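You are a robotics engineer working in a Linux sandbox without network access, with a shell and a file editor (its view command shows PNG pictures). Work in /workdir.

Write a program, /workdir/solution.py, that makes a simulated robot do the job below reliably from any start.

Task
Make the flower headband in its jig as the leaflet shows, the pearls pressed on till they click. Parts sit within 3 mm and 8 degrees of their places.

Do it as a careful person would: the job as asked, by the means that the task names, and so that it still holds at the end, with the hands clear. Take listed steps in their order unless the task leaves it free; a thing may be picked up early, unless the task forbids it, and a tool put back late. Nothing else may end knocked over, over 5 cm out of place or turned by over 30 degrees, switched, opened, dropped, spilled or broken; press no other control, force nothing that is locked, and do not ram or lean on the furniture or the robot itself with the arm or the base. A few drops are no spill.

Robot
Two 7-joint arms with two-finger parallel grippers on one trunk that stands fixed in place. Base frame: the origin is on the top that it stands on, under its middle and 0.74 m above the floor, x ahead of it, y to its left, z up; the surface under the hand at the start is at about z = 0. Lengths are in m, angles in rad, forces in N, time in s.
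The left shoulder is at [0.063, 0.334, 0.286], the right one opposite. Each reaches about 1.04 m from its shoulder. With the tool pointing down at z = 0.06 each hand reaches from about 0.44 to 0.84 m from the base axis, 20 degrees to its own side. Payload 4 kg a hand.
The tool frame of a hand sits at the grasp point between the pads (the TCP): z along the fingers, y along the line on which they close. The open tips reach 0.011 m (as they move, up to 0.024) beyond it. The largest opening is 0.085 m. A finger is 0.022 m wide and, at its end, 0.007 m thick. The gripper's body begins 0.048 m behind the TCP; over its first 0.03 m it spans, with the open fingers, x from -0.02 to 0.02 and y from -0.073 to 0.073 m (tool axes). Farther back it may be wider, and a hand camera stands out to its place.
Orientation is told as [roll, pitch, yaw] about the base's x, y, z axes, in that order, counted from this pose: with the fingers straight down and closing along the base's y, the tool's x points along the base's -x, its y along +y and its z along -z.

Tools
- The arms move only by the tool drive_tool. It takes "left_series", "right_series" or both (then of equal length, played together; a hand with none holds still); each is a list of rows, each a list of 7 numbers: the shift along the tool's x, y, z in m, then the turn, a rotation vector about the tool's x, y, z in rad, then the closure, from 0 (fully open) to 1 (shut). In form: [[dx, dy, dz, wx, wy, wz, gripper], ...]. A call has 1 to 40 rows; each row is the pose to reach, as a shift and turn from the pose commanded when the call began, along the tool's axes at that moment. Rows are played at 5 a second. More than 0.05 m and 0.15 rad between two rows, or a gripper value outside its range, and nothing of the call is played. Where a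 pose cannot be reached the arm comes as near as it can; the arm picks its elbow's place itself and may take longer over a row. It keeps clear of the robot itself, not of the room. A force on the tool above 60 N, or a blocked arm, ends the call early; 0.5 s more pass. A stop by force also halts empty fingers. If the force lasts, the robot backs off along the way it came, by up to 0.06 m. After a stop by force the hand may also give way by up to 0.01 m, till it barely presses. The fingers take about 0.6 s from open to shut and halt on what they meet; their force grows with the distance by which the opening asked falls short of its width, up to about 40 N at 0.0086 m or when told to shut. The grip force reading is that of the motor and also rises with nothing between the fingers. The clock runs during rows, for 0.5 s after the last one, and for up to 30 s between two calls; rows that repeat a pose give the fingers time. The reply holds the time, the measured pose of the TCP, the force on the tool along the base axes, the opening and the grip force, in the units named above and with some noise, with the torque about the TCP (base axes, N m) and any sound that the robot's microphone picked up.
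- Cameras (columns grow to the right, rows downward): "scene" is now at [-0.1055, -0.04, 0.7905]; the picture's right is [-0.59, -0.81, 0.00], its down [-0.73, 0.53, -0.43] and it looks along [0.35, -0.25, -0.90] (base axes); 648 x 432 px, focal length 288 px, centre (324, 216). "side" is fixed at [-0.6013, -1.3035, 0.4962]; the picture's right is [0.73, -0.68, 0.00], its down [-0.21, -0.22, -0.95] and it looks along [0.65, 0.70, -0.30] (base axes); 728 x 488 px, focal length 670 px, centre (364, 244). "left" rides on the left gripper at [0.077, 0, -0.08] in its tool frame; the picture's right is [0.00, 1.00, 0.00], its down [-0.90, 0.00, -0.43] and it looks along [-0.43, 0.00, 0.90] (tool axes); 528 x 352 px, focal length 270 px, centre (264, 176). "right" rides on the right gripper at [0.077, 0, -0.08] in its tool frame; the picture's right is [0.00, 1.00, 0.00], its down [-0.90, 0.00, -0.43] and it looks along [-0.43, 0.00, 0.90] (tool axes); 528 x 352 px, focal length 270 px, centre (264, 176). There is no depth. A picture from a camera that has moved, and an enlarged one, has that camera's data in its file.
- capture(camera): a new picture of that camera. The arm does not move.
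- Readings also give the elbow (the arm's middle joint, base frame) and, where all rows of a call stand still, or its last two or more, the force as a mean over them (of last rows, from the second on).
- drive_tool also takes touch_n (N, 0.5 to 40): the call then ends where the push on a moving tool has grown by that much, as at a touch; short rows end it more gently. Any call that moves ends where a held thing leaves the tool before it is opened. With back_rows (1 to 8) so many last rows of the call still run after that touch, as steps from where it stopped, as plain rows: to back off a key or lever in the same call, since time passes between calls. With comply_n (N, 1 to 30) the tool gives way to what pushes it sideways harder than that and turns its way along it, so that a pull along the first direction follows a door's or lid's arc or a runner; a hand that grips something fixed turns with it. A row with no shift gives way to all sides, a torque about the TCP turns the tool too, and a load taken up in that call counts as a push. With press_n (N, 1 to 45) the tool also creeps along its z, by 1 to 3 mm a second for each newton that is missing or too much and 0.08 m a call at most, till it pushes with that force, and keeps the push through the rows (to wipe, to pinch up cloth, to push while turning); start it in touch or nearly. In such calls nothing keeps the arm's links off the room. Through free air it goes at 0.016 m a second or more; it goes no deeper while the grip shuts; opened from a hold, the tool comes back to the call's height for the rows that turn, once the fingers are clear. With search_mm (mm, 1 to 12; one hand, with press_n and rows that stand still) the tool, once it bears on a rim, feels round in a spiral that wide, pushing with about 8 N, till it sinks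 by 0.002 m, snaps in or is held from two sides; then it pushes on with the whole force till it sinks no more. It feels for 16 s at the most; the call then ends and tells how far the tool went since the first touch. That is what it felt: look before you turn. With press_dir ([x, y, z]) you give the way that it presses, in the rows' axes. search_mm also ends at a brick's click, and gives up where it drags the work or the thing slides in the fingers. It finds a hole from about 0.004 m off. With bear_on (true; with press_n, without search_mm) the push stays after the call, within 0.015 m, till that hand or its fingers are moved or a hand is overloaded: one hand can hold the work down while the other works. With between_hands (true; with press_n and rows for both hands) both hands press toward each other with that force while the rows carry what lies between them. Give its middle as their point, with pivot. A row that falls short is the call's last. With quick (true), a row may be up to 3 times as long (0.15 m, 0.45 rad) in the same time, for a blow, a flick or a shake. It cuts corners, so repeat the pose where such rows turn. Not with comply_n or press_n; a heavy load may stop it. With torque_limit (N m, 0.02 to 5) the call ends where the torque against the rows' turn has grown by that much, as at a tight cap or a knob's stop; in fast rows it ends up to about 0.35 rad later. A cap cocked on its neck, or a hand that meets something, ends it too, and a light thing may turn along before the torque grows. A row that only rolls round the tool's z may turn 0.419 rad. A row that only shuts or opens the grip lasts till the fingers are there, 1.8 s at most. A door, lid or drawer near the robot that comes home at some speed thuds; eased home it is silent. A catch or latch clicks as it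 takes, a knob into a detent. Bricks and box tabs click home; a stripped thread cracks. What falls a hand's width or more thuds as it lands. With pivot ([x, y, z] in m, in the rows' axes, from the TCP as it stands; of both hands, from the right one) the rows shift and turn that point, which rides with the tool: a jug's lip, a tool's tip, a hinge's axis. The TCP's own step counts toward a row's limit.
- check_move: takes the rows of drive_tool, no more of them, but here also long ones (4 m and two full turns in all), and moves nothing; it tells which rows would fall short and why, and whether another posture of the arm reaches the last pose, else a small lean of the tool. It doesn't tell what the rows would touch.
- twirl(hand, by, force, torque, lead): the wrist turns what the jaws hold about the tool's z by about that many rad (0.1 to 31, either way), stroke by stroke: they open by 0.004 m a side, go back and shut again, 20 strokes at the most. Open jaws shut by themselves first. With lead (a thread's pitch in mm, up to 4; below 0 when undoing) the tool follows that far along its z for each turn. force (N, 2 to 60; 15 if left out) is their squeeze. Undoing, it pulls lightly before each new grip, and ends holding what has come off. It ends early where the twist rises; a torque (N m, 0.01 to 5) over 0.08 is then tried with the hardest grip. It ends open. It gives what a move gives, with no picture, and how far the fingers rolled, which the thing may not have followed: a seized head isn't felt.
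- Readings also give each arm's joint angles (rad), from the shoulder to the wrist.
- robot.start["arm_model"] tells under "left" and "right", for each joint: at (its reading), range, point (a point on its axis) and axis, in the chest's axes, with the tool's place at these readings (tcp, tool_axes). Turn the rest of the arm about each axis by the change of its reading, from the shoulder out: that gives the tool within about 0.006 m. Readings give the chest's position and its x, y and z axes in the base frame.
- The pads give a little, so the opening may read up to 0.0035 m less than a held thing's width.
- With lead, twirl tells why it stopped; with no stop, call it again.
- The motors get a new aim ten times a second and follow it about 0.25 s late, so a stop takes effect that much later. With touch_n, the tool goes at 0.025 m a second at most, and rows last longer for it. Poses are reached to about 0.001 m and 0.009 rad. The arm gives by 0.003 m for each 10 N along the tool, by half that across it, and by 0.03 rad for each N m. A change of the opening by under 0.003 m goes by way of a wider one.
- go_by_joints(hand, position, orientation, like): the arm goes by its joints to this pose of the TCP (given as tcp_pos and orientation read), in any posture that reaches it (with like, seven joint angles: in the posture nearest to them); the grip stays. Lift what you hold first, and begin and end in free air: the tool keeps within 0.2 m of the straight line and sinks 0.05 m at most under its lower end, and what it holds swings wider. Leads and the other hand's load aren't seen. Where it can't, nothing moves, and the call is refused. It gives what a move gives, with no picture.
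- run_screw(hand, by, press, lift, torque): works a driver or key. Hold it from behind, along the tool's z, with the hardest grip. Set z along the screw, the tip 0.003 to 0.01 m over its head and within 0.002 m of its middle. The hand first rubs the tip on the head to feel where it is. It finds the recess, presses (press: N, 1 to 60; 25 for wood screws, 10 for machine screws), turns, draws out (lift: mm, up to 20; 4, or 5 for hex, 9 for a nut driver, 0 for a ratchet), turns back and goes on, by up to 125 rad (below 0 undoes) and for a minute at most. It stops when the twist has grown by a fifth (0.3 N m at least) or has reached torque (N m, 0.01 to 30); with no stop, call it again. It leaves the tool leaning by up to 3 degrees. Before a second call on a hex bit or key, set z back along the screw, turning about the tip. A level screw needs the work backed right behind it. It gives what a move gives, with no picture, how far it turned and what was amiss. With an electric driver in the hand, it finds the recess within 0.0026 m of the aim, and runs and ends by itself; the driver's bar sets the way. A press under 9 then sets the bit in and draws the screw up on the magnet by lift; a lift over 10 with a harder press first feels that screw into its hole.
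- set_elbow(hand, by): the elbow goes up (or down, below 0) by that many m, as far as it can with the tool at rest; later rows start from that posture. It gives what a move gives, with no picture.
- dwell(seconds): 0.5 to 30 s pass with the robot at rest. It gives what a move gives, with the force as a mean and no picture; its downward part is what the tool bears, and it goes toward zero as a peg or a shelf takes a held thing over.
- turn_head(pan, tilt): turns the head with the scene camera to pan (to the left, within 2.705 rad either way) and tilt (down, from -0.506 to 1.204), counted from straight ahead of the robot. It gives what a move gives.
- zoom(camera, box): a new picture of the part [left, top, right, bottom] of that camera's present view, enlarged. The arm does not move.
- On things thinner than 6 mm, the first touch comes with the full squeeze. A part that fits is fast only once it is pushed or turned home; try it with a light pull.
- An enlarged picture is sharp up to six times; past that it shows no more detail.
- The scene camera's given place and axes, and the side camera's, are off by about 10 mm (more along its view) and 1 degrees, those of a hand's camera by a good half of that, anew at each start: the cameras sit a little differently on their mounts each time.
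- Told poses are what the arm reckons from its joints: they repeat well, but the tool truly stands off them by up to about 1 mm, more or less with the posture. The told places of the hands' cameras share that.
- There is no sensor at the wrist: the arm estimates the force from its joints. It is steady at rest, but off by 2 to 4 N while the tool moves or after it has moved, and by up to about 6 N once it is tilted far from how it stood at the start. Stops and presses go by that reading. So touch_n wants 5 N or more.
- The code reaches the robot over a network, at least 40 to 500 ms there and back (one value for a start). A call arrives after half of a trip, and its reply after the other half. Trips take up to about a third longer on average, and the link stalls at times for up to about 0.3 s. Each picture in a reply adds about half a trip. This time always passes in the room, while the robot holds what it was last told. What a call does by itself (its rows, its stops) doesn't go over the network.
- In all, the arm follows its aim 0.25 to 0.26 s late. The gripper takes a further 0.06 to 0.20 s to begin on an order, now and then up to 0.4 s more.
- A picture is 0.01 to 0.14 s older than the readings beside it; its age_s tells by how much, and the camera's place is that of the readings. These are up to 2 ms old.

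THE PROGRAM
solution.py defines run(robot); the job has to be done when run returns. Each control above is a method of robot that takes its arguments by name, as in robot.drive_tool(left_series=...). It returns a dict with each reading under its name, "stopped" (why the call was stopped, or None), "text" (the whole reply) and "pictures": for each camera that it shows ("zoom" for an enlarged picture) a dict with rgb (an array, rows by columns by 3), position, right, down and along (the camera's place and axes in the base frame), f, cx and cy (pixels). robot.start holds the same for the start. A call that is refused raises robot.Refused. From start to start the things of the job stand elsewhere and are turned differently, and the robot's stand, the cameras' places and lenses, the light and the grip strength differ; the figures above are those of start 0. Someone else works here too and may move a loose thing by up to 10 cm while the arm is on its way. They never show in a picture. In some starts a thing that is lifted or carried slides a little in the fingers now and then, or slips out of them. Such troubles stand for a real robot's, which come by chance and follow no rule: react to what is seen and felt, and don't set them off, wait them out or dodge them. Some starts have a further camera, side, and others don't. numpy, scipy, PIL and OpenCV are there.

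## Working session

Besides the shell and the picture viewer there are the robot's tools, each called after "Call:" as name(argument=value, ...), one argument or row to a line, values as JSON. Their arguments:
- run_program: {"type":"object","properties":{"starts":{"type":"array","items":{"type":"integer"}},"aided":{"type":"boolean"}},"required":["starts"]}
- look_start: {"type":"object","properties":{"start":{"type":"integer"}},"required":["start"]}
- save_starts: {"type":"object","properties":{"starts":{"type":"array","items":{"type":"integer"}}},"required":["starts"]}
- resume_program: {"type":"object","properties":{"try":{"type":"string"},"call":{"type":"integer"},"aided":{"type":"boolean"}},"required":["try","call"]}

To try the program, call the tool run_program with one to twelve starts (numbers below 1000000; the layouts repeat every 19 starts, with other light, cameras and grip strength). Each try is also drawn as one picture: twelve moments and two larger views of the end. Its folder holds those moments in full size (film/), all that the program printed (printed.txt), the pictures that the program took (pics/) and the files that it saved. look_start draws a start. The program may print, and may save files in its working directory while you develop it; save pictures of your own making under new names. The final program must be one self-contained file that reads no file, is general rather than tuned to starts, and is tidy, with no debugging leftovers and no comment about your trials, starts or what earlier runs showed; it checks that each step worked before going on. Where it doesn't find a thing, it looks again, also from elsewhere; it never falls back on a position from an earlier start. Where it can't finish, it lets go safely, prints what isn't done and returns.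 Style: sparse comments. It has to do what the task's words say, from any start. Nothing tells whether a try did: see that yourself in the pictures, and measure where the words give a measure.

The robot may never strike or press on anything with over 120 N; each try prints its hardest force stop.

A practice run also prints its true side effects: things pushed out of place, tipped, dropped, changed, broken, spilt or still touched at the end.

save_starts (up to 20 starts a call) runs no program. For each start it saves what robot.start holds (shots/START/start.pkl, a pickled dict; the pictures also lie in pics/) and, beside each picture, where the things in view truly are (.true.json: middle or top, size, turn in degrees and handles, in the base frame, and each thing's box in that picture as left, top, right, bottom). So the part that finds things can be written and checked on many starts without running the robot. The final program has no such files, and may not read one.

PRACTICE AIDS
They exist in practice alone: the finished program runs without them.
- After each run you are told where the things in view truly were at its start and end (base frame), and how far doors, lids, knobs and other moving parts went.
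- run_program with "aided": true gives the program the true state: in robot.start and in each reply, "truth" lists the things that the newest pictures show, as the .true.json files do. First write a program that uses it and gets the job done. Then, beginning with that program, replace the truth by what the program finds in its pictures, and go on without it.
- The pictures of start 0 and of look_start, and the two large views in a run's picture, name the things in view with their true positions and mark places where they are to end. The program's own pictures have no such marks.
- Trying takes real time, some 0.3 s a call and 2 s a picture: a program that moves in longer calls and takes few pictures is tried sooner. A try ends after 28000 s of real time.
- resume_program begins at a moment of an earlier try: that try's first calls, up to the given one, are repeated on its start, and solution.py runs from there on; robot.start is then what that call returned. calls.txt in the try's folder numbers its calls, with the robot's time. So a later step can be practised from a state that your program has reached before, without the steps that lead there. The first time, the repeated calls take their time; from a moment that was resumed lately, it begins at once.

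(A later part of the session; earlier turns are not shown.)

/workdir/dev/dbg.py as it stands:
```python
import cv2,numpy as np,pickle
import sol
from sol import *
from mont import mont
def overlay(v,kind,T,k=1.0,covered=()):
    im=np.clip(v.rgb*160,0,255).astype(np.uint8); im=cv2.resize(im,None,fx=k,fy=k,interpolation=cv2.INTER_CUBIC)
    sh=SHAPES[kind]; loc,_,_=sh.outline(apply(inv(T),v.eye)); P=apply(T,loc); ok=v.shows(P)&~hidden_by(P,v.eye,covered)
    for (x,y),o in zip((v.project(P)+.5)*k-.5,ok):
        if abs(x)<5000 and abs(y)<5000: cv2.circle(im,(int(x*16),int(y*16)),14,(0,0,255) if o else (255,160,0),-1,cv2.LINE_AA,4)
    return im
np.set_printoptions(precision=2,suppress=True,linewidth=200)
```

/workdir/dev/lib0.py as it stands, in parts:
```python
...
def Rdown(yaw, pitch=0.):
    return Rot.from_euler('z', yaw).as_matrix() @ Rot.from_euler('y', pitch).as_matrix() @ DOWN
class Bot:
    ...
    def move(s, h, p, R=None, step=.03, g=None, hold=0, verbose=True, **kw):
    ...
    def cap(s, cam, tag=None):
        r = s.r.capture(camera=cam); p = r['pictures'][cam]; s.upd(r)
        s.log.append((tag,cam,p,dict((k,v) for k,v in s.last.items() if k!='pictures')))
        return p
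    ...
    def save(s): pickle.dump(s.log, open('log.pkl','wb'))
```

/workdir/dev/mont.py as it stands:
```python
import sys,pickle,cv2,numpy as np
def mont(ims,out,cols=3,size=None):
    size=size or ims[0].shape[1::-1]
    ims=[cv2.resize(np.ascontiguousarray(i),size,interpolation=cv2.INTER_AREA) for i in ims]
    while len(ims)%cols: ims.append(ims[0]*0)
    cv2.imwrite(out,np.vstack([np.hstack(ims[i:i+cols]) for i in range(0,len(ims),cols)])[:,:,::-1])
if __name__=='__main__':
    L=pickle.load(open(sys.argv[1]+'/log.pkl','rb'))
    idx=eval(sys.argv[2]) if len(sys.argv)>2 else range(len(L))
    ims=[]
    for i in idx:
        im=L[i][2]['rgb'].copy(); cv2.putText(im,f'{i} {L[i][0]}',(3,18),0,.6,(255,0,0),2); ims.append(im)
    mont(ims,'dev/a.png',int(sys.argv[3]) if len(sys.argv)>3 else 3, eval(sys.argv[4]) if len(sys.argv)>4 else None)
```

```bash
cd /workdir; python3 -c "
import pickle
s=pickle.load(open('shots/1/start.pkl','rb'))
for k,v in s.items():
    if k=='pictures':
        for c,p in v.items(): print(c,{a:b for a,b in p.items() if a!='rgb'})
    elif k=='text': pass
    else: print(k,v)
"
```

```text
stopped None
time_s 0.0
left_tcp_pos [0.5436, 0.0078, 0.3069]
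left_orientation [0.0, -0.002, 0.0]
left_ft_force [0.0, 0.0, 0.0]
left_moment [0.0, 0.0, 0.0]
left_width 0.0851
left_finger_force 0.0
left_joint angles [0.473, 0.703, -0.279, 0.862, 0.18, 1.593, 2.457]
left_elbow [0.3041, 0.212, 0.6078]
right_tcp_pos [0.4891, -0.4057, 0.3439]
right_orientation [0.0, -0.002, 0.002]
right_ft_force [0.0, 0.0, 0.0]
right_moment [0.0, 0.0, 0.0]
right_width 0.0851
right_finger_force 0.0
right_joint angles [0.586, 0.468, 1.232, 1.414, -0.44, 1.56, -2.527]
right_elbow [0.228, -0.23, 0.6589]
chest position [0.0, -0.0001, 0.2858]
chest axes [[1.0, 0.0004, 0.0], [-0.0004, 1.0, 0.0], [0.0, 0.0, 1.0]]
head pan, tilt [-0.093, 1.124]
scene {'position': array([-0.0924, -0.0063,  0.7908]), 'right': array([-0.0912, -0.9958,  0.    ]), 'down': array([-0.8984,  0.0823, -0.4315]), 'along': array([ 0.4297, -0.0394, -0.9021]), 'f': 319.9, 'cx': 324.0, 'cy': 216.0, 'age_s': 0.03}
right {'position': array([ 0.4123, -0.406 ,  0.4241]), 'right': array([-4.e-04,  1.e+00,  3.e-04]), 'down': array([9.020e-01, 2.000e-04, 4.319e-01]), 'along': array([ 4.319e-01,  3.000e-04, -9.020e-01]), 'f': 269.8, 'cx': 264.0, 'cy': 176.0, 'age_s': 0.035}
left {'position': array([0.4673, 0.0077, 0.3872]), 'right': array([ 1.8e-03,  1.0e+00, -1.0e-04]), 'down': array([ 0.9021, -0.0015,  0.4315]), 'along': array([ 4.315e-01, -9.000e-04, -9.021e-01]), 'f': 269.8, 'cx': 264.0, 'cy': 176.0, 'age_s': 0.045}
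side {'position': array([ 0.0198, -0.9063,  0.4069]), 'right': array([ 0.9454, -0.3259,  0.    ]), 'down': array([-0.1068, -0.3099, -0.9448]), 'along': array([ 0.3079,  0.8932, -0.3278]), 'f': 649.0, 'cx': 364.0, 'cy': 244.0, 'age_s': 0.089}
arm_model {'left': {'at': [0.47316, 0.70372, -0.2796, 0.86254, 0.17994, 1.59296, 2.45812], 'range': [[-3.05433, 3.05433], [-2.19911, 2.19911], [-3.05433, 3.05433], [0.03491, 2.53073], [-3.05433, 3.05433], [-2.04204, 2.04204], [-3.05433, 3.05433]], 'point': [[0.06, 0.33, -0.1283], [0.0624, 0.3348, 0.0], [0.1865, 0.2784, 0.1604], [0.3037, 0.2116, 0.322], [0.4612, 0.075, 0.328], [0.5431, 0.0079, 0.3305], [0.5432, 0.0077, 0.1631]], 'axis': [[0.0, 0.0, -1.0], [0.4557, 0.8901, 0.0], [0.576, -0.2949, 0.7624], [0.6253, 0.7597, -0.1786], [0.7746, -0.632, 0.0236], [0.6322, 0.7748, 0.0004], [0.0014, -0.0006, -1.0]], 'slides': [False, False, False, False, False, False, False], 'tcp': [0.5434, 0.0076, 0.021], 'tool_axes': [[-1.0, 0.001, -0.0014], [0.001, 1.0, -0.0006], [0.0014, -0.0006, -1.0]]}, 'right': {'at': [0.58713, 0.4674, 1.23273, 1.41424, -0.43982, 1.56085, -2.52776], 'range': [[-3.05433, 3.05433], [-2.19911, 2.19911], [-3.05433, 3.05433], [0.03491, 2.53073], [-3.05433, 3.05433], [-2.04204, 2.04204], [-3.05433, 3.05433]], 'point': [[0.06, -0.33, -0.1283], [0.063, -0.3345, 0.0], [0.1454, -0.2873, 0.1878], [0.2277, -0.23, 0.3729], [0.4015, -0.3451, 0.3685], [0.4883, -0.4059, 0.3676], [0.4886, -0.4058, 0.2001]], 'axis': [[0.0, 0.0, 1.0], [-0.554, 0.8325, 0.0], [-0.3751, -0.2496, -0.8927], [0.5174, 0.7427, -0.4251], [-0.8182, 0.5749, 0.0084], [0.5749, 0.8182, 0.0007], [-0.0017, 0.0003, 1.0]], 'slides': [False, False, False, False, False, False, False], 'tcp': [0.4889, -0.4058, 0.0581], 'tool_axes': [[-1.0, -0.0013, -0.0017], [-0.0013, 1.0, -0.0003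], [0.0017, -0.0003, -1.0]]}}
```

```bash
cd /workdir; cat > dev/lay.py <<'E'
import json,glob,pickle,numpy as np
out={}
for s in range(38):
    d={}
    for f in glob.glob(f'shots/{s}/pics/*.true.json'):
        for t in json.load(open(f))['things']:
            d.setdefault(t['name'],set()).add((*t['centre'],t.get('yaw',0)))
    out[s]=d
pickle.dump(out,open('dev/lay.pkl','wb'))
def rr(p): return f"({p[0]:.2f},{p[1]:.2f},{p[3]:4.0f}|{np.hypot(p[0]-.06,p[1]-.33):.2f}/{np.hypot(p[0]-.06,p[1]+.33):.2f})"
names=set(n for d in out.values() for n in d); print(names)
for l in range(19):
  for s in (l,l+19):
    d=out[s]; st=pickle.load(open(f'shots/{s}/start.pkl','rb'))
    print(s,*[n[:5]+':'+(rr(list(d[n])[0]) if n in d else '-') for n in ['headband','pearl board','petal board','leaflet']+[n for n in names if 'jig' in n]], 'side' in st['pictures'], np.round(st['left_tcp_pos'],2),np.round(st['right_tcp_pos'],2))
E
python3 dev/lay.py; cat dev/t6.py
```

```text
{'screw finial', 'leaflet', 'leaf ring', 'bead board', 'headband', 'barrel bead', 'large petal ring', 'small petal ring', 'pearl board', 'spacer bead', 'medium petal ring', 'petal board', 'round bead', 'snap pearl'}
0 headb:(0.23,-0.19, 165|0.55/0.22) pearl:- petal:- leafl:- True [ 0.37 -0.05  0.26] [ 0.06 -0.68  0.34]
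19 headb:(0.23,-0.19, 165|0.55/0.22) pearl:- petal:(0.18,-0.69,-118|1.03/0.38) leafl:- True [ 0.54 -0.04  0.32] [ 0.06 -0.8   0.27]
1 headb:(0.19,0.15,  77|0.22/0.50) pearl:(0.39,0.10, -80|0.40/0.54) petal:(0.28,-0.33, -97|0.69/0.22) leafl:(0.55,-0.10, -87|0.65/0.54) True [0.54 0.01 0.31] [ 0.49 -0.41  0.34]
20 headb:(0.19,0.15,  77|0.22/0.50) pearl:(0.39,0.10, -80|0.40/0.54) petal:(0.28,-0.33, -97|0.69/0.22) leafl:(0.55,-0.10, -87|0.65/0.54) True [0.54 0.07 0.31] [ 0.43 -0.33  0.32]
2 headb:(0.20,-0.16,-158|0.51/0.22) pearl:- petal:(0.19,-0.68,-120|1.02/0.38) leafl:- True [ 0.54 -0.    0.3 ] [ 0.06 -0.8   0.25]
21 headb:(0.20,-0.16,-158|0.51/0.22) pearl:- petal:(0.19,-0.68,-120|1.02/0.38) leafl:- True [ 0.54 -0.03  0.33] [ 0.06 -0.8   0.26]
3 headb:(0.21,0.19,-152|0.20/0.54) pearl:(0.41,0.16, -89|0.39/0.60) petal:(0.31,-0.35,-119|0.73/0.25) leafl:(0.59,-0.00, -80|0.63/0.63) True [0.44 0.12 0.34] [ 0.54 -0.43  0.25]
22 headb:(0.21,0.19,-152|0.20/0.54) pearl:(0.41,0.16, -89|0.39/0.60) petal:(0.31,-0.35,-119|0.73/0.25) leafl:(0.59,-0.00, -80|0.63/0.63) True [0.45 0.11 0.32] [ 0.41 -0.35  0.33]
4 headb:(0.20,0.30,  -1|0.14/0.65) pearl:(0.39,0.19, -76|0.36/0.61) petal:(0.31,-0.24,-107|0.62/0.26) leafl:(0.58,0.06, -93|0.59/0.65) True [0.5  0.2  0.27] [ 0.42 -0.19  0.32]
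23 headb:(0.20,0.30,  -1|0.14/0.65) pearl:(0.39,0.19, -76|0.35/0.61) petal:(0.31,-0.24,-107|0.62/0.26) leafl:(0.58,0.06, -93|0.59/0.65) True [0.49 0.25 0.26] [ 0.44 -0.14  0.26]
5 headb:(0.23,0.30,  -4|0.18/0.65) pearl:(0.36,0.28, -90|0.30/0.68) petal:(0.16,-0.14, -87|0.48/0.21) leafl:(0.54,0.07, -87|0.54/0.63) True [0.54 0.5  0.25] [ 0.38 -0.01  0.33]
24 headb:(0.23,0.30,  -4|0.18/0.65) pearl:(0.36,0.28, -90|0.30/0.68) petal:(0.16,-0.14, -87|0.48/0.21) leafl:(0.56,0.83, -90|0.71/1.26) True [0.51 0.5  0.29] [ 0.38 -0.    0.3 ]
6 headb:(0.03,-0.17,-139|0.50/0.16) pearl:- petal:(0.39,-0.39, -40|0.79/0.33) leafl:(0.39,0.15, -54|0.38/0.59) True [ 0.37 -0.05  0.34] [ 0.49 -0.52  0.25]
25 headb:(0.03,-0.17,-139|0.50/0.16) pearl:- petal:(0.39,-0.39, -40|0.79/0.33) leafl:(0.39,0.15, -54|0.38/0.59) True [ 0.54 -0.04  0.32] [ 0.4  -0.44  0.35]
7 headb:(0.21,0.28, 155|0.16/0.63) pearl:(0.39,0.30, -81|0.33/0.71) petal:(0.28,-0.25, -82|0.62/0.23) leafl:(0.57,0.02, -80|0.60/0.62) True [0.49 0.23 0.25] [ 0.44 -0.13  0.27]
26 headb:(0.21,0.28, 155|0.16/0.63) pearl:(0.39,0.30, -81|0.33/0.71) petal:(0.28,-0.25, -82|0.62/0.23) leafl:(0.57,0.02, -80|0.60/0.62) True [0.48 0.25 0.31] [ 0.44 -0.14  0.34]
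8 headb:(0.19,-0.10,  43|0.45/0.26) pearl:(0.44,-0.14, -84|0.61/0.42) petal:(0.24,-0.63,-115|0.98/0.35) leafl:- True [ 0.53 -0.1   0.25] [ 0.06 -0.68  0.35]
27 headb:(0.19,-0.10,  43|0.45/0.26) pearl:(0.44,-0.14, -84|0.61/0.42) petal:- leafl:- True [ 0.37 -0.04  0.25] [ 0.06 -0.68  0.34]
9 headb:(0.13,0.14, -18|0.20/0.48) pearl:(0.37,0.15, -89|0.36/0.57) petal:(0.30,-0.36, -95|0.73/0.24) leafl:(0.57,-0.15,-101|0.70/0.54) True [0.54 0.02 0.33] [ 0.44 -0.45  0.3 ]
28 headb:(0.13,0.14, -18|0.20/0.48) pearl:(0.37,0.15, -89|0.36/0.57) petal:(0.30,-0.36, -95|0.73/0.24) leafl:(0.57,-0.15,-101|0.70/0.54) True [0.54 0.06 0.34] [ 0.44 -0.32  0.31]
10 headb:(0.17,0.17,-176|0.19/0.52) pearl:(0.40,-0.04, -79|0.50/0.45) petal:(0.31,-0.46,-122|0.83/0.29) leafl:(0.60,-0.23, -96|0.78/0.55) True [ 0.54 -0.03  0.32] [ 0.46 -0.49  0.25]
29 headb:(0.17,0.17,-176|0.19/0.52) pearl:(0.40,-0.04, -79|0.50/0.45) petal:(0.31,-0.46,-122|0.83/0.29) leafl:(0.60,-0.23, -96|0.78/0.55) True [ 0.54 -0.08  0.31] [ 0.42 -0.47  0.29]
11 headb:(0.25,0.43, -56|0.21/0.78) pearl:(0.40,0.40, -82|0.35/0.80) petal:- leafl:(0.56,0.08, -87|0.56/0.64) True [0.48 0.54 0.26] [0.37 0.03 0.25]
30 headb:(0.25,0.43, -56|0.21/0.78) pearl:- petal:- leafl:(0.56,0.08, -87|0.56/0.64) True [0.45 0.54 0.29] [0.38 0.02 0.34]
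12 headb:(0.11,-0.18, -26|0.51/0.16) pearl:(0.35,-0.12, -94|0.54/0.36) petal:(0.28,-0.64, -69|0.99/0.38) leafl:(0.57,-0.41,-100|0.90/0.51) True [ 0.54 -0.06  0.3 ] [ 0.07 -0.68  0.31]
31 headb:(0.11,-0.18, -26|0.51/0.16) pearl:(0.35,-0.12, -94|0.54/0.36) petal:(0.28,-0.64, -69|0.99/0.38) leafl:- True [ 0.54 -0.02  0.31] [ 0.07 -0.68  0.33]
13 headb:(0.29,0.39, -78|0.24/0.76) pearl:(0.44,0.36, -73|0.38/0.78) petal:- leafl:(0.50,0.03, -96|0.53/0.57) True [0.5  0.46 0.28] [ 0.38 -0.01  0.35]
32 headb:(0.29,0.39, -78|0.24/0.76) pearl:(0.44,0.36, -73|0.38/0.78) petal:- leafl:(0.50,0.03, -96|0.53/0.57) True [0.47 0.5  0.24] [ 0.37 -0.03  0.3 ]
14 headb:(0.18,-0.01, 119|0.36/0.34) pearl:(0.44,-0.08, -98|0.56/0.45) petal:(0.25,-0.51, -95|0.86/0.26) leafl:(0.59,-0.30, -90|0.82/0.53) True [ 0.54 -0.01  0.31] [ 0.17 -0.66  0.34]
33 headb:(0.18,-0.01, 119|0.36/0.34) pearl:(0.44,-0.08, -98|0.56/0.45) petal:(0.25,-0.51, -95|0.86/0.26) leafl:(0.59,-0.30, -90|0.82/0.53) True [ 0.45 -0.09  0.28] [ 0.21 -0.78  0.3 ]
15 headb:(0.20,-0.15, 146|0.50/0.23) pearl:(0.38,-0.14,-100|0.57/0.37) petal:(0.22,-0.66, -80|1.00/0.36) leafl:- True [ 0.54 -0.06  0.3 ] [ 0.06 -0.68  0.32]
34 headb:(0.20,-0.15, 146|0.50/0.23) pearl:(0.38,-0.14,-100|0.57/0.37) petal:(0.22,-0.66, -80|1.00/0.36) leafl:- True [ 0.54 -0.    0.31] [ 0.06 -0.8   0.25]
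16 headb:(0.13,-0.16, -55|0.50/0.18) pearl:(0.44,-0.16,-114|0.62/0.42) petal:(0.32,-0.66, -90|1.02/0.42) leafl:- True [ 0.37 -0.05  0.26] [ 0.21 -0.78  0.26]
35 headb:(0.13,-0.16, -55|0.50/0.18) pearl:(0.44,-0.16,-114|0.62/0.42) petal:(0.32,-0.66, -90|1.02/0.42) leafl:- True [ 0.59 -0.04  0.26] [ 0.21 -0.78  0.3 ]
17 headb:(0.15,0.18,  71|0.18/0.51) pearl:(0.41,0.14, -83|0.40/0.59) petal:(0.29,-0.37,-102|0.73/0.23) leafl:(0.58,-0.06, -85|0.65/0.58) True [0.54 0.04 0.32] [ 0.51 -0.36  0.32]
36 headb:(0.15,0.18,  71|0.18/0.51) pearl:(0.41,0.14, -83|0.40/0.59) petal:(0.29,-0.37,-102|0.73/0.23) leafl:(0.58,-0.06, -85|0.65/0.58) True [0.54 0.09 0.29] [ 0.37 -0.27  0.32]
18 headb:(0.16,0.14,-125|0.21/0.48) pearl:(0.40,0.12, -97|0.40/0.56) petal:(0.28,-0.32,-114|0.69/0.22) leafl:(0.57,0.00, -81|0.61/0.61) True [0.45 0.09 0.25] [ 0.49 -0.46  0.3 ]
37 headb:(0.16,0.14,-125|0.21/0.48) pearl:(0.40,0.12, -97|0.40/0.56) petal:(0.28,-0.32,-114|0.69/0.22) leafl:(0.57,0.00, -81|0.61/0.61) True [0.54 0.08 0.35] [ 0.48 -0.46  0.27]
import sys,pickle,json,time
from sol import *
from mont import mont
names=['band','green','pink','white','purple','yellow','blue','yellow','pearl','pearl','pearl']
ims=[]
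for i in range(38):
    s=pickle.load(open(f'shots/{i}/start.pkl','rb')); p=s['pictures']['scene']; t0=time.time()
    t=json.load(open(f'shots/{i}/pics/000_scene.true.json'))['things']
    v=View(p,grey_of(p['rgb']))
    J=spot_jig(v,[.3,0],.8)
    if not J: print(i,'no jig'); continue
    jig=J[0][1]; sc,lf=spot_leaflet(v,jig); rel=inv(jig)@lf
    o=f"{i} jig {len(J)} {J[0][0]:.2f} {jig[:2,3].round(3)} {np.degrees(yaw_of(jig)):.0f} leaf {sc:.2f} {rel[:2,3].round(2)} {np.degrees(yaw_of(rel)):.0f}"
    B=spot_band(v,jig[:3,3],.6,0,lf)
    o+=' band '+' '.join(f"{a:.2f}/{np.degrees(wrap(yaw_of(T)-deg(t[0]['yaw']+90))):.0f}" for a,T in B)
    for k in RINGS:
        F=spot_rings(v,k,jig[:3,3],.5,.023,lf)
        tr=np.array([th['centre'] for n,th in zip(names,t) if n==k])
        o+=f' {k[:2]}:'+','.join(f"{a:.2f}"+('' if norm(tr-T[:3,3]).min()<.03 else '!') for a,T in F)
    F=spot_strip(v,jig[:3,3],.6,lf); tr=np.array([th['centre'] for n,th in zip(names,t) if n=='pearl'])
    o+=' pe:'+','.join(f"{a:.2f}"+('' if norm(tr-T[:3,3]).min()<.03 else '!') for a,T in F)
    print(o,f'{time.time()-t0:.1f}s')
    a,b=np.meshgrid(np.linspace(.55,-.55,200)*LEAFLET_W,np.linspace(1.1,-.1,150))
    u=v.project(apply(lf,np.stack([b*LEAFLET_LEAN,a,b*LEAFLET_H],-1))).astype(np.float32)
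    ims.append(cv2.remap(p['rgb'],u[...,0],u[...,1],cv2.INTER_CUBIC))
mont(ims,'dev/a.png',10)
```

```bash
cd /workdir; python3 dev/t7.py 2>&1 | head -24; cat runs/005_start1/printed.txt | head -30 | cut -c1-260; tail -30 runs/005_start1/printed.txt | cut -c1-600
```

```text
1.264915523283622 [ 0.27 -0.08  0.01] 2.0
[270.3  -74.56  12.  ] 0.12494167773841866 0.7908872901678657 1649 [-3.27  1.5   6.47  8.9   1.27 -5.69] 0.7058796882629395
[np.float64(-0.02), np.float64(0.02), None, np.float64(-1.55), np.float64(-1.12), np.float64(-0.8)]
[np.float64(-0.12), np.float64(-0.02), None, np.float64(-0.81), np.float64(-0.61), np.float64(-0.31)]
[np.float64(0.01), np.float64(-0.0), np.float64(-1.44), np.float64(-1.57), None, np.float64(-0.62)]
[np.float64(-0.03), np.float64(-0.08), np.float64(-1.15), np.float64(-1.07), None, np.float64(-0.15)]
[np.float64(-0.04), np.float64(0.04), np.float64(-0.92), None, np.float64(-0.9), np.float64(-0.99)]
[np.float64(-0.08), np.float64(-0.02), None, None, np.float64(-0.22), np.float64(-0.38)]
[np.float64(0.03), np.float64(-0.05), None, np.float64(-0.03), np.float64(-0.45), np.float64(-0.57)]
[np.float64(-0.04), np.float64(-0.06), None, np.float64(0.04), np.float64(-0.57), np.float64(-0.13)]
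band 0 [213.68 147.74   0.  ] 166.48 [138.81 165.75   0.  ] 0.65 229
band 1 [213.17 146.8    0.  ] 166.05 [138.44 165.37   0.  ] 0.93 84
band 2 [213.93 147.39   0.  ] 166.76 [138.98 165.02   0.  ] 0.88 96
band 3 [213.44 147.33  -0.  ] 166.26 [138.64 165.62  -0.  ] 0.76 269
band 4 [213.72 147.04  -0.  ] 165.92 [139.04 165.77  -0.  ] 0.78 51
band 5 [214.51 147.63  -0.  ] 166.36 [139.68 165.79  -0.  ] 0.87 81
band 6 [214.09 147.61   0.  ] 166.76 [139.14 165.25   0.  ] 0.87 95
band6 0 [214.09 148.31   0.91] [ 2.96 -0.28  0.17] 0.67 239
band6 3 [213.44 147.06  -0.46] [-0.66 -0.83 -0.86] 0.71 251
pearl [7] [389.8  101.29  27.92] 1.0 72
pearl [8] [390.34  99.68  28.75] 1.0 72
pearl [7, 8] [389.88 101.23  26.48] 0.875 126
green [(np.float64(0.51), array([ 285., -328.,   23.]), np.float64(-7.6))]
    [ 284.92 -327.04   23.66] -97.57 0.9912280701754386 113
move left t=5.8 real=4.5 n=22 err=[ 0.1  0.4 -0.2] aerr=[ 0.    -0.002  0.002] F=[0.4, -0.5, -1.5] w=0.0851 gf=0.0 stop=None pics=[] q=[-1.73, 0.829, -1.922, 1.567, 0.798, 1.826, 3.06]
move right t=8.1 real=2.1 n=8 err=[-0.1  0.2 -0.1] aerr=[-0.004 -0.003 -0.   ] F=[-0.7, 1.0, -0.4] w=0.0851 gf=0.0 stop=None pics=[] q=[1.696, 0.469, 1.983, 1.934, -0.431, 1.417, -2.742]
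move right t=11.6 real=2.3 n=14 err=[-0.4  0.4 -0.3] aerr=[-0.002  0.003 -0.002] F=[-1.3, 0.7, -1.3] w=0.0851 gf=0.0 stop=None pics=[] q=[1.717, 0.552, 1.168, 1.82, -0.557, 1.154, -1.934]
move right t=14.3 real=2.1 n=10 err=[-0.3  0.1 -0.6] aerr=[ 0.002  0.003 -0.002] F=[-1.1, -0.5, -0.2] w=0.0851 gf=0.0 stop=None pics=[] q=[1.852, 0.848, 0.997, 1.428, -0.728, 1.258, -2.361]
move right t=16.5 real=1.3 n=6 err=[ 0.3  0.  -0.1] aerr=[ 0.002  0.004 -0.004] F=[0.5, -0.4, -0.7] w=0.0851 gf=0.1 stop=None pics=[] q=[1.81, 0.935, 0.744, 1.34, -0.656, 1.114, -2.557]
move right t=18.8 real=1.4 n=6 err=[-0.5 -0.8 -0.2] aerr=[ 0.002  0.003 -0.002] F=[-0.5, 0.6, 0.8] w=0.0851 gf=0.1 stop=None pics=[] q=[1.859, 0.759, 0.719, 1.726, -0.623, 0.899, -2.445]
move right t=22.5 real=2.7 n=14 err=[ 0.1 -0.2  0.4] aerr=[-0.     0.002  0.004] F=[-1.1, 1.0, -0.2] w=0.0851 gf=0.1 stop=None pics=[] q=[1.487, 0.517, 0.344, 1.737, -0.211, 0.925, -1.054]
move right t=24.2 real=1.4 n=5 err=[-0.4  0.1 -0.3] aerr=[-0.002  0.002 -0.   ] F=[0.0, -0.6, 0.6] w=0.0851 gf=0.1 stop=None pics=[] q=[1.628, 0.588, 0.356, 1.613, -0.234, 0.984, -1.197]
move right t=26.2 real=1.3 n=5 err=[ 0.   0.2 -0.3] aerr=[-0.002  0.001  0.   ] F=[-1.7, 0.4, -1.4] w=0.0851 gf=0.1 stop=None pics=[] q=[1.559, 0.73, 0.311, 1.625, -0.281, 0.833, -1.131]
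move right t=28.2 real=1.3 n=5 err=[-0.5 -0.1 -0.4] aerr=[-0.002  0.002 -0.   ] F=[-1.7, 0.4, 0.4] w=0.0851 gf=0.0 stop=None pics=[] q=[1.485, 0.637, 0.3, 1.829, -0.272, 0.717, -1.035]
move right t=32.0 real=2.3 n=14 err=[ 0.5 -0.1  0.3] aerr=[ 0.002 -0.001 -0.002] F=[-1.0, 0.5, -0.1] w=0.0851 gf=0.0 stop=None pics=[] q=[1.777, 0.6, 0.801, 1.751, -0.501, 1.005, -2.36]
move right t=33.9 real=1.1 n=5 err=[-0.2 -0.2 -0. ] aerr=[ 0.    -0.002  0.001] F=[-1.2, -0.1, -1.0] w=0.0851 gf=0.1 stop=None pics=[] q=[1.808, 0.66, 0.707, 1.95, -0.616, 0.757, -2.309]
move right t=36.1 real=1.4 n=6 err=[ 0.4 -0.1 -0.4] aerr=[-0.     0.002  0.002] F=[-1.1, -0.4, -0.4] w=0.0851 gf=0.1 stop=None pics=[] q=[1.529, 0.679, 0.775, 1.602, -0.522, 1.079, -2.18]
move right t=38.2 real=1.2 n=7 err=[ 0.1 -0.1 -0.4] aerr=[ 0.    -0.002  0.001] F=[-1.7, 1.3, -0.4] w=0.0851 gf=0.0 stop=None pics=[] q=[1.309, 0.984, 0.686, 1.199, -0.614, 1.159, -2.178]
move right t=40.2 real=1.5 n=5 err=[-0.4 -0.4 -0.5] aerr=[ 0.    -0.002  0.001] F=[-0.6, 0.3, 0.1] w=0.0851 gf=0.0 stop=None pics=[] q=[1.299, 0.869, 0.698, 1.513, -0.627, 0.991, -1.995]
move right t=42.6 real=1.5 n=7 err=[-0.8 -0.7  0. ] aerr=[ 0.004 -0.002  0.002] F=[-1.8, 0.7, -0.2] w=0.0851 gf=0.0 stop=None pics=[] q=[1.485, 0.433, 0.845, 2.026, -0.429, 0.86, -1.969]
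move right t=44.8 real=1.9 n=7 err=[-0.2 -0.2 -0.1] aerr=[0.004 0.    0.003] F=[-0.2, 0.6, -0.3] w=0.0 gf=34.8 stop=None pics=[] q=[1.347, 0.555, 0.641, 2.239, -0.67, 0.539, -1.754]
move right t=46.0 real=0.9 n=1 err=[-0.5 -0.5 -0.6] aerr=[0.002 0.002 0.001] F=[0.2, 0.5, 0.4] w=0.0 gf=34.1 stop=None pics=[] q=[1.304, 0.599, 0.579, 2.25, -0.731, 0.485, -1.705]
move right t=48.5 real=2.6 n=17 err=[-0.2  0.  10.9] aerr=[-0.     0.002  0.001] F=[-1.2, 1.6, 0.2] w=0.0 gf=34.6 stop=stopped in row 9 (right hand): the force on the tool changed by as much as was asked; the commanded pose now lies on the row's line, as far a
time_s: 48.5
left_tcp_pos: [0.3001, 0.5999, 0.3497]
left_orientation: [0.002, -0.002, 0.0]
left_ft_force: [0.1, -2.0, -3.5]
left_moment: [0.23, -0.13, -0.14]
left_width: 0.0851
left_finger_force: 0.0
left_joint angles: [-1.73, 0.826, -1.92, 1.569, 0.798, 1.826, 3.06]
left_elbow: [-0.0018, 0.629, 0.5749]
right_tcp_pos: [0.2698, -0.0745, 0.0359]
right_orientation: [0.002, 0.0, 1.572]
time_s: 49.7
left_tcp_pos: [0.3001, 0.5999, 0.3497]
left_orientation: [0.002, -0.002, 0.0]
left_ft_force: [0.3, -1.8, -3.3]
left_mean force: [0.48, -1.93, -3.34]
left_moment: [0.23, -0.1, -0.16]
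left_width: 0.0851
left_finger_force: 0.1
left_joint angles: [-1.73, 0.826, -1.92, 1.569, 0.798, 1.826, 3.06]
left_elbow: [-0.0018, 0.629, 0.5749]
right_tcp_pos: [0.2698, -0.0745, 0.0359]
right_orientation
move right t=50.6 real=0.6 n=1 err=[ 0.3  0.4 -0.4] aerr=[ 0.002  0.    -0.   ] F=[0.6, 0.3, 0.2] w=0.0 gf=33.8 stop=None pics=[] q=[1.349, 0.559, 0.642, 2.234, -0.668, 0.543, -1.759]
move right t=52.1 real=1.1 n=4 err=[ 0.1  0.  -0.7] aerr=[-0.003 -0.     0.   ] F=[-0.5, 0.4, -1.4] w=0.0 gf=34.5 stop=None pics=[] q=[1.504, 0.705, 0.672, 1.925, -0.637, 0.74, -2.026]
move right t=53.3 real=1.3 n=2 err=[ 0.3 -0.3  0.1] aerr=[0.    0.    0.001] F=[-1.3, 0.0, 1.2] w=0.0 gf=34.4 stop=None pics=[] q=[1.464, 0.757, 0.614, 1.941, -0.696, 0.67, -1.979]
move right t=54.9 real=1.4 n=15 err=[ 0.1 -0.4 15. ] aerr=[0.    0.    0.001] F=[-0.9, 1.4, 0.7] w=0.0 gf=34.4 stop=stopped in row 4 (right hand): the force on the tool changed by as much as was asked; the commanded pose now lies on the row's line, as far along as the tool got pics=[] q=[1.464, 0.756, 0.614, 1.943, -0.696, 0.667, -1.977]
[0.2701 0.0396 0.03  ] [-0.9, 1.4, 0.7]
move right t=56.4 real=1.1 n=4 err=[-0.2  0.1  0.6] aerr=[ 0.002 -0.002 -0.   ] F=[-0.8, 1.3, 0.9] w=0.0847 gf=0.1 stop=None pics=[] q=[1.567, 0.592, 0.757, 1.878, -0.522, 0.88, -2.121]
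move right t=58.1 real=1.2 n=5 err=[-0.2  0.4 -0.2] aerr=[0.002 0.    0.002] F=[-1.3, 0.5, 0.6] w=0.0847 gf=0.0 stop=None pics=[] q=[1.534, 0.459, 0.794, 2.075, -0.464, 0.789, -2.025]
move right t=62.3 real=2.4 n=16 err=[ 0.1  0.7 -0.1] aerr=[-0.002  0.    -0.004] F=[-0.5, 0.0, -0.5] w=0.0847 gf=0.0 stop=None pics=[] q=[1.306, 0.3, 0.408, 2.218, -0.192, 0.658, -0.764]
move right t=64.7 real=1.5 n=7 err=[-0.4  0.2  0.4] aerr=[-0.002  0.    -0.004] F=[-1.9, 0.4, -0.2] w=0.0847 gf=0.1 stop=None pics=[] q=[0.958, 0.574, 0.302, 2.077, -0.319, 0.534, -0.429]
move right t=68.5 real=2.2 n=14 err=[-1.1  0.4  0.6] aerr=[-0.002 -0.004 -0.005] F=[0.1, 1.1, 0.0] w=0.0847 gf=0.1 stop=None pics=[] q=[1.337, 0.229, 0.998, 2.302, -0.286, 0.733, -1.714]
move right t=72.0 real=1.9 n=14 err=[-0.6  0.1  0.5] aerr=[-0.004  0.    -0.004] F=[-0.8, 0.2, -0.7] w=0.0847 gf=0.0 stop=None pics=[] q=[1.138, 0.463, 1.393, 2.253, -0.595, 0.892, -2.508]
move right t=73.5 real=1.3 n=4 err=[-0.8 -0.2 -0.3] aerr=[-0.003  0.     0.   ] F=[-1.2, 0.4, -0.4] w=0.0847 gf=0.0 stop=None pics=[] q=[0.953, 0.499, 1.29, 2.255, -0.656, 0.85, -2.374]
move right t=75.7 real=1.0 n=6 err=[-1.5  0.8 -0.1] aerr=[-0.003 -0.002 -0.   ] F=[-0.9, 0.9, -0.4] w=0.0847 gf=0.0 stop=None pics=[] q=[0.911, 0.328, 1.445, 2.45, -0.51, 0.712, -2.215]
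move right t=78.3 real=1.3 n=8 err=[-0.6  0.4  0.1] aerr=[-0.002  0.    -0.002] F=[-0.3, 0.9, 0.1] w=0.0847 gf=0.0 stop=None pics=[] q=[1.148, 0.559, 1.304, 2.206, -0.705, 0.908, -2.55]
move right t=80.3 real=0.9 n=5 err=[-1.5  0.1  0.7] aerr=[ 0.     0.    -0.004] F=[-0.1, 0.4, -0.7] w=0.0847 gf=0.1 stop=None pics=[] q=[1.414, 0.454, 1.468, 2.386, -0.642, 0.815, -2.628]
move right t=83.0 real=1.4 n=8 err=[-1.3  0.1  0.5] aerr=[ 0.     0.    -0.004] F=[0.3, 0.5, -0.8] w=0.0847 gf=0.0 stop=None pics=[] q=[0.712, 0.478, 1.264, 2.258, -0.634, 0.834, -2.171]
move right t=85.5 real=1.2 n=8 err=[-0.9 -0.2  0.3] aerr=[-0.002  0.    -0.002] F=[-0.7, 1.3, 0.4] w=0.0847 gf=0.1 stop=None pics=[] q=[0.958, 0.651, 1.194, 2.014, -0.735, 0.997, -2.538]
move right t=87.2 real=0.9 n=3 err=[-1.4  0.1  0.9] aerr=[ 0.002 -0.    -0.003] F=[-1.1, -0.4, -0.6] w=0.0847 gf=0.0 stop=None pics=[] q=[1.525, 0.391, 1.48, 2.309, -0.682, 0.585, -2.719]
```

```bash
cd /workdir; cat > solution.py <<'E'
import sys; sys.path.insert(0,'/workdir/dev')
from lib0 import *
def reach(w): return np.sqrt(0.0575 ** 2 - (w / 2 - 0.0056) ** 2) - 0.033
def clo(w): return 1-w/0.085
def truth(b,X,r=.05):
    for t in b.last.get('truth',[]):
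        if np.hypot(t['centre'][0]-X[0],t['centre'][1]-X[1])<r: print('   T',{k:v for k,v in t.items() if k not in('box',)})
def said(r):
    print('   keys',{k:v for k,v in r.items() if 'sound' in k or 'heard' in k or 'mic' in k},[l for l in r['text'].split('\n') if not l.startswith(('left','right_tcp','right_or','right_j','right_el','time','chest','head'))][:12])
def run(robot):
    b = Bot(robot); h='right'
    b.move('left',[.3,.6,.35])
    b.move(h,[.34,-.25,.30])
    b.move(h,[.3,0,.2],Rdown(np.pi/2))
    for c in (.2,.4,.6,.7,.8,.9,.5):
        b.move(h,[.3,0,.2],g=c,hold=1)
    P=np.array([.1388,.1655,0]); y=np.radians(166.3)
    b.move(h,P+[0,0,.12],Rdown(y),g=clo(.048),hold=1)
    b.cap(h,'above band'); truth(b,P,.1)
    z=.003+reach(.029)
    b.move(h,P+[0,0,z],step=.015,hold=1)
    b.cap(h,'at band')
    said(b.move(h,P+[0,0,z],g=clo(.018),hold=2))
    b.move(h,P+[0,0,z+.05],step=.015,hold=1)
    b.cap(h,'lifted'); truth(b,P,.1)
    b.move(h,[.25,.05,z+.05],Rdown(np.radians(270)))
    Q=np.array([.3473,-.0744,.012])
    b.move(h,Q+[0,0,z+.05],Rdown(0.002),hold=1)
    b.move(h,Q+[0,0,z+.015],step=.01,hold=1)
    b.cap(h,'over jig'); truth(b,Q,.1)
    said(b.move(h,Q+[0,0,z-.002],step=.002,touch_n=7))
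    b.cap(h,'seated'); truth(b,Q,.1)
    b.move(h,b.cmd[h][0],g=clo(.045),hold=2)
    b.move(h,Q+[0,0,.15],step=.015,hold=1)
    b.cap(h,'left band'); truth(b,Q,.1)
    b.move(h,[.3,-.0745,.2],Rdown(-np.pi/2)); b.cap(h,'band in jig')
    b.save()
E
```

```text
(no output)
```

Call:
run_program(
  starts=[1],
  aided=true,
)

```text
start 1: the program ran to its end; ended at 52 s after 28 calls; force stops 0; side effects: none; picture: runs/007_start1/film.png
truly, at the start (base frame, m): headband middle [0.192, 0.153, 0.019], turned 77.0 degrees; leaf ring middle [0.284, -0.327, 0.023], turned -97.0 degrees; large petal ring middle [0.207, -0.386, 0.023], turned -97.0 degrees; small petal ring middle [0.293, -0.26, 0.023], turned -97.0 degrees; medium petal ring middle [0.225, -0.251, 0.023], turned -97.0 degrees; small petal ring middle [0.276, -0.395, 0.023], turned -97.0 degrees; medium petal ring middle [0.359, -0.268, 0.023], turned -97.0 degrees; small petal ring middle [0.216, -0.319, 0.023], turned -97.0 degrees; snap pearl middle [0.381, 0.151, 0.027], turned 100.0 degrees; snap pearl middle [0.39, 0.101, 0.027], turned 100.0 degrees; snap pearl middle [0.399, 0.052, 0.027], turned 100.0 degrees; leaflet middle [0.549, -0.103, 0.133], turned -87.0 degrees; pearl board middle [0.39, 0.101, 0.012], turned -80.0 degrees; petal board middle [0.281, -0.327, 0.013], turned -97.0 degrees
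truly, at the end (base frame, m): headband middle [0.292, -0.075, 0.031], turned -89.0 degrees; leaf ring middle [0.284, -0.327, 0.023], turned -97.0 degrees; large petal ring middle [0.207, -0.386, 0.023], turned -97.0 degrees; small petal ring middle [0.293, -0.26, 0.023], turned -97.0 degrees; medium petal ring middle [0.225, -0.251, 0.023], turned -97.0 degrees; small petal ring middle [0.276, -0.395, 0.023], turned -97.0 degrees; medium petal ring middle [0.359, -0.268, 0.023], turned -97.0 degrees; small petal ring middle [0.216, -0.319, 0.023], turned -97.0 degrees; snap pearl middle [0.381, 0.151, 0.027], turned 100.0 degrees; snap pearl middle [0.39, 0.101, 0.027], turned 100.0 degrees; snap pearl middle [0.399, 0.052, 0.027], turned 100.0 degrees; leaflet middle [0.549, -0.103, 0.133], turned -87.0 degrees; pearl board middle [0.39, 0.101, 0.012], turned -80.0 degrees; petal board middle [0.281, -0.327, 0.013], turned -97.0 degrees; barrel bead middle [0.286, 0.515, 0.028], turned -90.0 degrees; round bead middle [0.238, 0.515, 0.028], turned -90.0 degrees
003] F=[-1.2, 1.0, 0.0] w=0.0283 gf=37.1 stop=None pics=[] q=[1.796, 0.778, 0.634, 1.641, -0.552, 0.909, -1.196]
   T {'name': 'headband', 'centre': [0.192, 0.153, 0.069], 'size': [0.136, 0.139, 0.038], 'yaw': 77.0, 'tilt': 0, 'foot_top_z': [0.051, 0.088]}
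move right t=35.3 real=4.6 n=16 err=[-0.2  0.1  0.5] aerr=[-0.    -0.002 -0.   ] F=[-1.5, 0.5, -1.4] w=0.0283 gf=36.9 stop=None pics=[] q=[1.203, 0.586, 0.138, 1.904, -0.122, 0.658, 0.579]
move right t=39.0 real=3.9 n=15 err=[-0.1 -0.5  0.3] aerr=[ 0.     0.    -0.005] F=[-1.4, 1.0, -0.5] w=0.0283 gf=36.8 stop=None pics=[] q=[0.476, 0.532, -0.339, 2.012, 0.286, 0.642, 2.136]
move right t=40.7 real=2.3 n=5 err=[-0.2  0.4  0.2] aerr=[ 0.002  0.    -0.   ] F=[-0.4, 1.5, 0.6] w=0.0283 gf=37.5 stop=None pics=[] q=[0.506, 0.607, -0.302, 2.042, 0.335, 0.538, 2.096]
   T {'name': 'headband', 'centre': [0.292, -0.076, 0.044], 'size': [0.136, 0.139, 0.038], 'yaw': -88.0, 'tilt': 2, 'foot_top_z': [0.022, 0.065]}
move right t=43.7 real=2.4 n=9 err=[-0.3  0.5  3.3] aerr=[0.002 0.001 0.002] F=[-1.0, 1.3, 2.2] w=0.0283 gf=36.9 stop=stopped in row 9 (right hand): the force on the tool changed by as much as was asked; the commanded pose now lies on the row's line, as far along as the tool got pics=[] q=[0.518, 0.641, -0.286, 2.049, 0.354, 0.499, 2.082]
   keys {} ['right_ft_force: [-1.0, 1.3, 2.2]', 'right_moment: [-0.08, 0.13, 0.21]', 'right_width: 0.0283', 'right_finger_force: 36.9', "right joints allow a turn about the tool's z of: [6.283, -1.745]", "stopped in row 9 (right hand): the force on the tool changed by as much as was asked; the commanded pose now lies on the row's line, as far along as the tool got"]
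   T {'name': 'headband', 'centre': [0.293, -0.076, 0.036], 'size': [0.136, 0.139, 0.038], 'yaw': -88.0, 'tilt': 5, 'foot_top_z': [0.012, 0.061]}
move right t=45.5 real=1.4 n=3 err=[0. 0. 0.] aerr=[0. 0. 0.] F=[-0.2, 0.8, 0.5] w=0.0452 gf=0.1 stop=None pics=[] q=[0.518, 0.641, -0.286, 2.049, 0.354, 0.499, 2.08]
move right t=48.2 real=2.5 n=10 err=[-0.1 -0.7 -0.2] aerr=[0. 0. 0.] F=[-0.8, 1.5, -0.6] w=0.0452 gf=0.1 stop=None pics=[] q=[0.389, 0.401, -0.443, 1.922, 0.218, 0.866, 2.203]
   T {'name': 'headband', 'centre': [0.292, -0.075, 0.031], 'size': [0.136, 0.139, 0.038], 'yaw': -89.0, 'tilt': 0, 'foot_top_z': [0.012, 0.05]}
move right t=52.0 real=2.6 n=14 err=[-0.3 -0.6 -0.2] aerr=[-0.003  0.002 -0.005] F=[-1.0, 0.2, -0.2] w=0.0452 gf=0.0 stop=None pics=[] q=[0.719, 0.239, -0.113, 1.965, 0.033, 0.942, 0.716]
```

```bash
cd /workdir; cut -c1-330 runs/007_start1/printed.txt; python3 dev/mont.py runs/007_start1 "range(7)" 3
```

```text
move left t=6.4 real=4.7 n=22 err=[ 1.2 -0.5 -0.7] aerr=[0.002 0.    0.   ] F=[1.4, 0.4, -1.5] w=0.0851 gf=0.0 stop=None pics=[] q=[-1.726, 0.827, -1.92, 1.569, 0.798, 1.824, 3.056]
move right t=8.7 real=2.3 n=8 err=[-0.5 -0.1 -0.1] aerr=[-0.003 -0.003 -0.   ] F=[-1.5, 0.1, -0.2] w=0.0851 gf=0.1 stop=None pics=[] q=[1.698, 0.469, 1.984, 1.936, -0.431, 1.417, -2.742]
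move right t=12.2 real=2.9 n=14 err=[-0.1  0.4 -0.4] aerr=[-0.004  0.005 -0.004] F=[-1.1, -0.1, 0.5] w=0.0851 gf=0.1 stop=None pics=[] q=[1.716, 0.553, 1.168, 1.819, -0.557, 1.155, -1.936]
move right t=13.5 real=1.5 n=2 err=[ 0.   0.3 -0.3] aerr=[-0.003  0.004 -0.002] F=[-1.3, -0.2, 0.4] w=0.068 gf=0.0 stop=None pics=[] q=[1.716, 0.553, 1.168, 1.819, -0.557, 1.155, -1.934]
move right t=14.8 real=1.0 n=2 err=[ 0.   0.3 -0.4] aerr=[-0.003  0.004 -0.002] F=[-1.4, -0.4, 0.5] w=0.0511 gf=0.0 stop=None pics=[] q=[1.716, 0.553, 1.168, 1.819, -0.557, 1.155, -1.934]
move right t=16.1 real=1.2 n=2 err=[ 0.   0.3 -0.4] aerr=[-0.003  0.004 -0.002] F=[-1.0, -0.1, 0.0] w=0.034 gf=0.1 stop=None pics=[] q=[1.716, 0.553, 1.168, 1.819, -0.557, 1.155, -1.934]
move right t=17.4 real=1.1 n=2 err=[ 0.   0.3 -0.4] aerr=[-0.003  0.004 -0.002] F=[-0.6, -0.4, 0.1] w=0.0253 gf=0.0 stop=None pics=[] q=[1.716, 0.553, 1.168, 1.819, -0.557, 1.155, -1.934]
move right t=18.7 real=1.6 n=2 err=[ 0.   0.3 -0.4] aerr=[-0.003  0.004 -0.002] F=[-0.8, -0.4, 0.4] w=0.0173 gf=0.0 stop=None pics=[] q=[1.716, 0.553, 1.168, 1.819, -0.557, 1.155, -1.934]
move right t=20.0 real=1.0 n=2 err=[ 0.   0.3 -0.4] aerr=[-0.003  0.004 -0.002] F=[-0.5, -0.4, 0.5] w=0.0084 gf=0.0 stop=None pics=[] q=[1.716, 0.553, 1.168, 1.819, -0.557, 1.155, -1.934]
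move right t=21.5 real=1.2 n=2 err=[ 0.   0.3 -0.4] aerr=[-0.003  0.004 -0.002] F=[-0.5, -0.7, 0.3] w=0.0424 gf=0.0 stop=None pics=[] q=[1.716, 0.553, 1.168, 1.819, -0.557, 1.155, -1.934]
move right t=24.8 real=2.6 n=13 err=[-0.2  0.2 -0.1] aerr=[-0.003 -0.003 -0.001] F=[-0.5, 0.5, -1.1] w=0.0485 gf=0.1 stop=None pics=[] q=[1.822, 0.719, 0.677, 1.599, -0.504, 1.007, -1.23]
   T {'name': 'headband', 'centre': [0.192, 0.153, 0.019], 'size': [0.136, 0.139, 0.038], 'yaw': 77.0, 'tilt': 0, 'foot_top_z': [0.0, 0.038]}
move right t=27.4 real=1.7 n=8 err=[ 0.  -0.3 -0.5] aerr=[-0.003 -0.003 -0.003] F=[-1.0, 1.4, 0.5] w=0.0485 gf=0.1 stop=None pics=[] q=[1.768, 0.864, 0.586, 1.669, -0.62, 0.805, -1.145]
move right t=29.4 real=1.7 n=3 err=[ 0.  -0.3 -0.3] aerr=[-0.003 -0.003 -0.003] F=[-1.3, 0.5, 1.1] w=0.0283 gf=36.9 stop=None pics=[] q=[1.77, 0.864, 0.586, 1.669, -0.618, 0.805, -1.145]
   keys {} ['right_ft_force: [-1.3, 0.5, 1.1]', 'right_mean force: [-1.29, 0.6, 0.93]', 'right_moment: [-0.06, -0.24, 0.08]', 'right_width: 0.0283', 'right_finger_force: 36.9', "right joints allow a turn about the tool's z of: [0.349, -5.585]"]
move right t=31.1 real=1.8 n=5 err=[0.1 0.  0.8] aerr=[-0.001 -0.004 -0.003] F=[-1.2, 1.0, 0.0] w=0.0283 gf=37.1 stop=None pics=[] q=[1.796, 0.778, 0.634, 1.641, -0.552, 0.909, -1.196]
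   T {'name': 'headband', 'centre': [0.192, 0.153, 0.069], 'size': [0.136, 0.139, 0.038], 'yaw': 77.0, 'tilt': 0, 'foot_top_z': [0.051, 0.088]}
move right t=35.3 real=4.6 n=16 err=[-0.2  0.1  0.5] aerr=[-0.    -0.002 -0.   ] F=[-1.5, 0.5, -1.4] w=0.0283 gf=36.9 stop=None pics=[] q=[1.203, 0.586, 0.138, 1.904, -0.122, 0.658, 0.579]
move right t=39.0 real=3.9 n=15 err=[-0.1 -0.5  0.3] aerr=[ 0.     0.    -0.005] F=[-1.4, 1.0, -0.5] w=0.0283 gf=36.8 stop=None pics=[] q=[0.476, 0.532, -0.339, 2.012, 0.286, 0.642, 2.136]
move right t=40.7 real=2.3 n=5 err=[-0.2  0.4  0.2] aerr=[ 0.002  0.    -0.   ] F=[-0.4, 1.5, 0.6] w=0.0283 gf=37.5 stop=None pics=[] q=[0.506, 0.607, -0.302, 2.042, 0.335, 0.538, 2.096]
   T {'name': 'headband', 'centre': [0.292, -0.076, 0.044], 'size': [0.136, 0.139, 0.038], 'yaw': -88.0, 'tilt': 2, 'foot_top_z': [0.022, 0.065]}
move right t=43.7 real=2.4 n=9 err=[-0.3  0.5  3.3] aerr=[0.002 0.001 0.002] F=[-1.0, 1.3, 2.2] w=0.0283 gf=36.9 stop=stopped in row 9 (right hand): the force on the tool changed by as much as was asked; the commanded pose now lies on the row's line, as far along as the tool got pics=[] q=[0.518, 0.641, -0.286, 2.049, 0.354, 0.4
   keys {} ['right_ft_force: [-1.0, 1.3, 2.2]', 'right_moment: [-0.08, 0.13, 0.21]', 'right_width: 0.0283', 'right_finger_force: 36.9', "right joints allow a turn about the tool's z of: [6.283, -1.745]", "stopped in row 9 (right hand): the force on the tool changed by as much as was asked; the commanded pose now lies on the row'
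   T {'name': 'headband', 'centre': [0.293, -0.076, 0.036], 'size': [0.136, 0.139, 0.038], 'yaw': -88.0, 'tilt': 5, 'foot_top_z': [0.012, 0.061]}
move right t=45.5 real=1.4 n=3 err=[0. 0. 0.] aerr=[0. 0. 0.] F=[-0.2, 0.8, 0.5] w=0.0452 gf=0.1 stop=None pics=[] q=[0.518, 0.641, -0.286, 2.049, 0.354, 0.499, 2.08]
move right t=48.2 real=2.5 n=10 err=[-0.1 -0.7 -0.2] aerr=[0. 0. 0.] F=[-0.8, 1.5, -0.6] w=0.0452 gf=0.1 stop=None pics=[] q=[0.389, 0.401, -0.443, 1.922, 0.218, 0.866, 2.203]
   T {'name': 'headband', 'centre': [0.292, -0.075, 0.031], 'size': [0.136, 0.139, 0.038], 'yaw': -89.0, 'tilt': 0, 'foot_top_z': [0.012, 0.05]}
move right t=52.0 real=2.6 n=14 err=[-0.3 -0.6 -0.2] aerr=[-0.003  0.002 -0.005] F=[-1.0, 0.2, -0.2] w=0.0452 gf=0.0 stop=None pics=[] q=[0.719, 0.239, -0.113, 1.965, 0.033, 0.942, 0.716]
```

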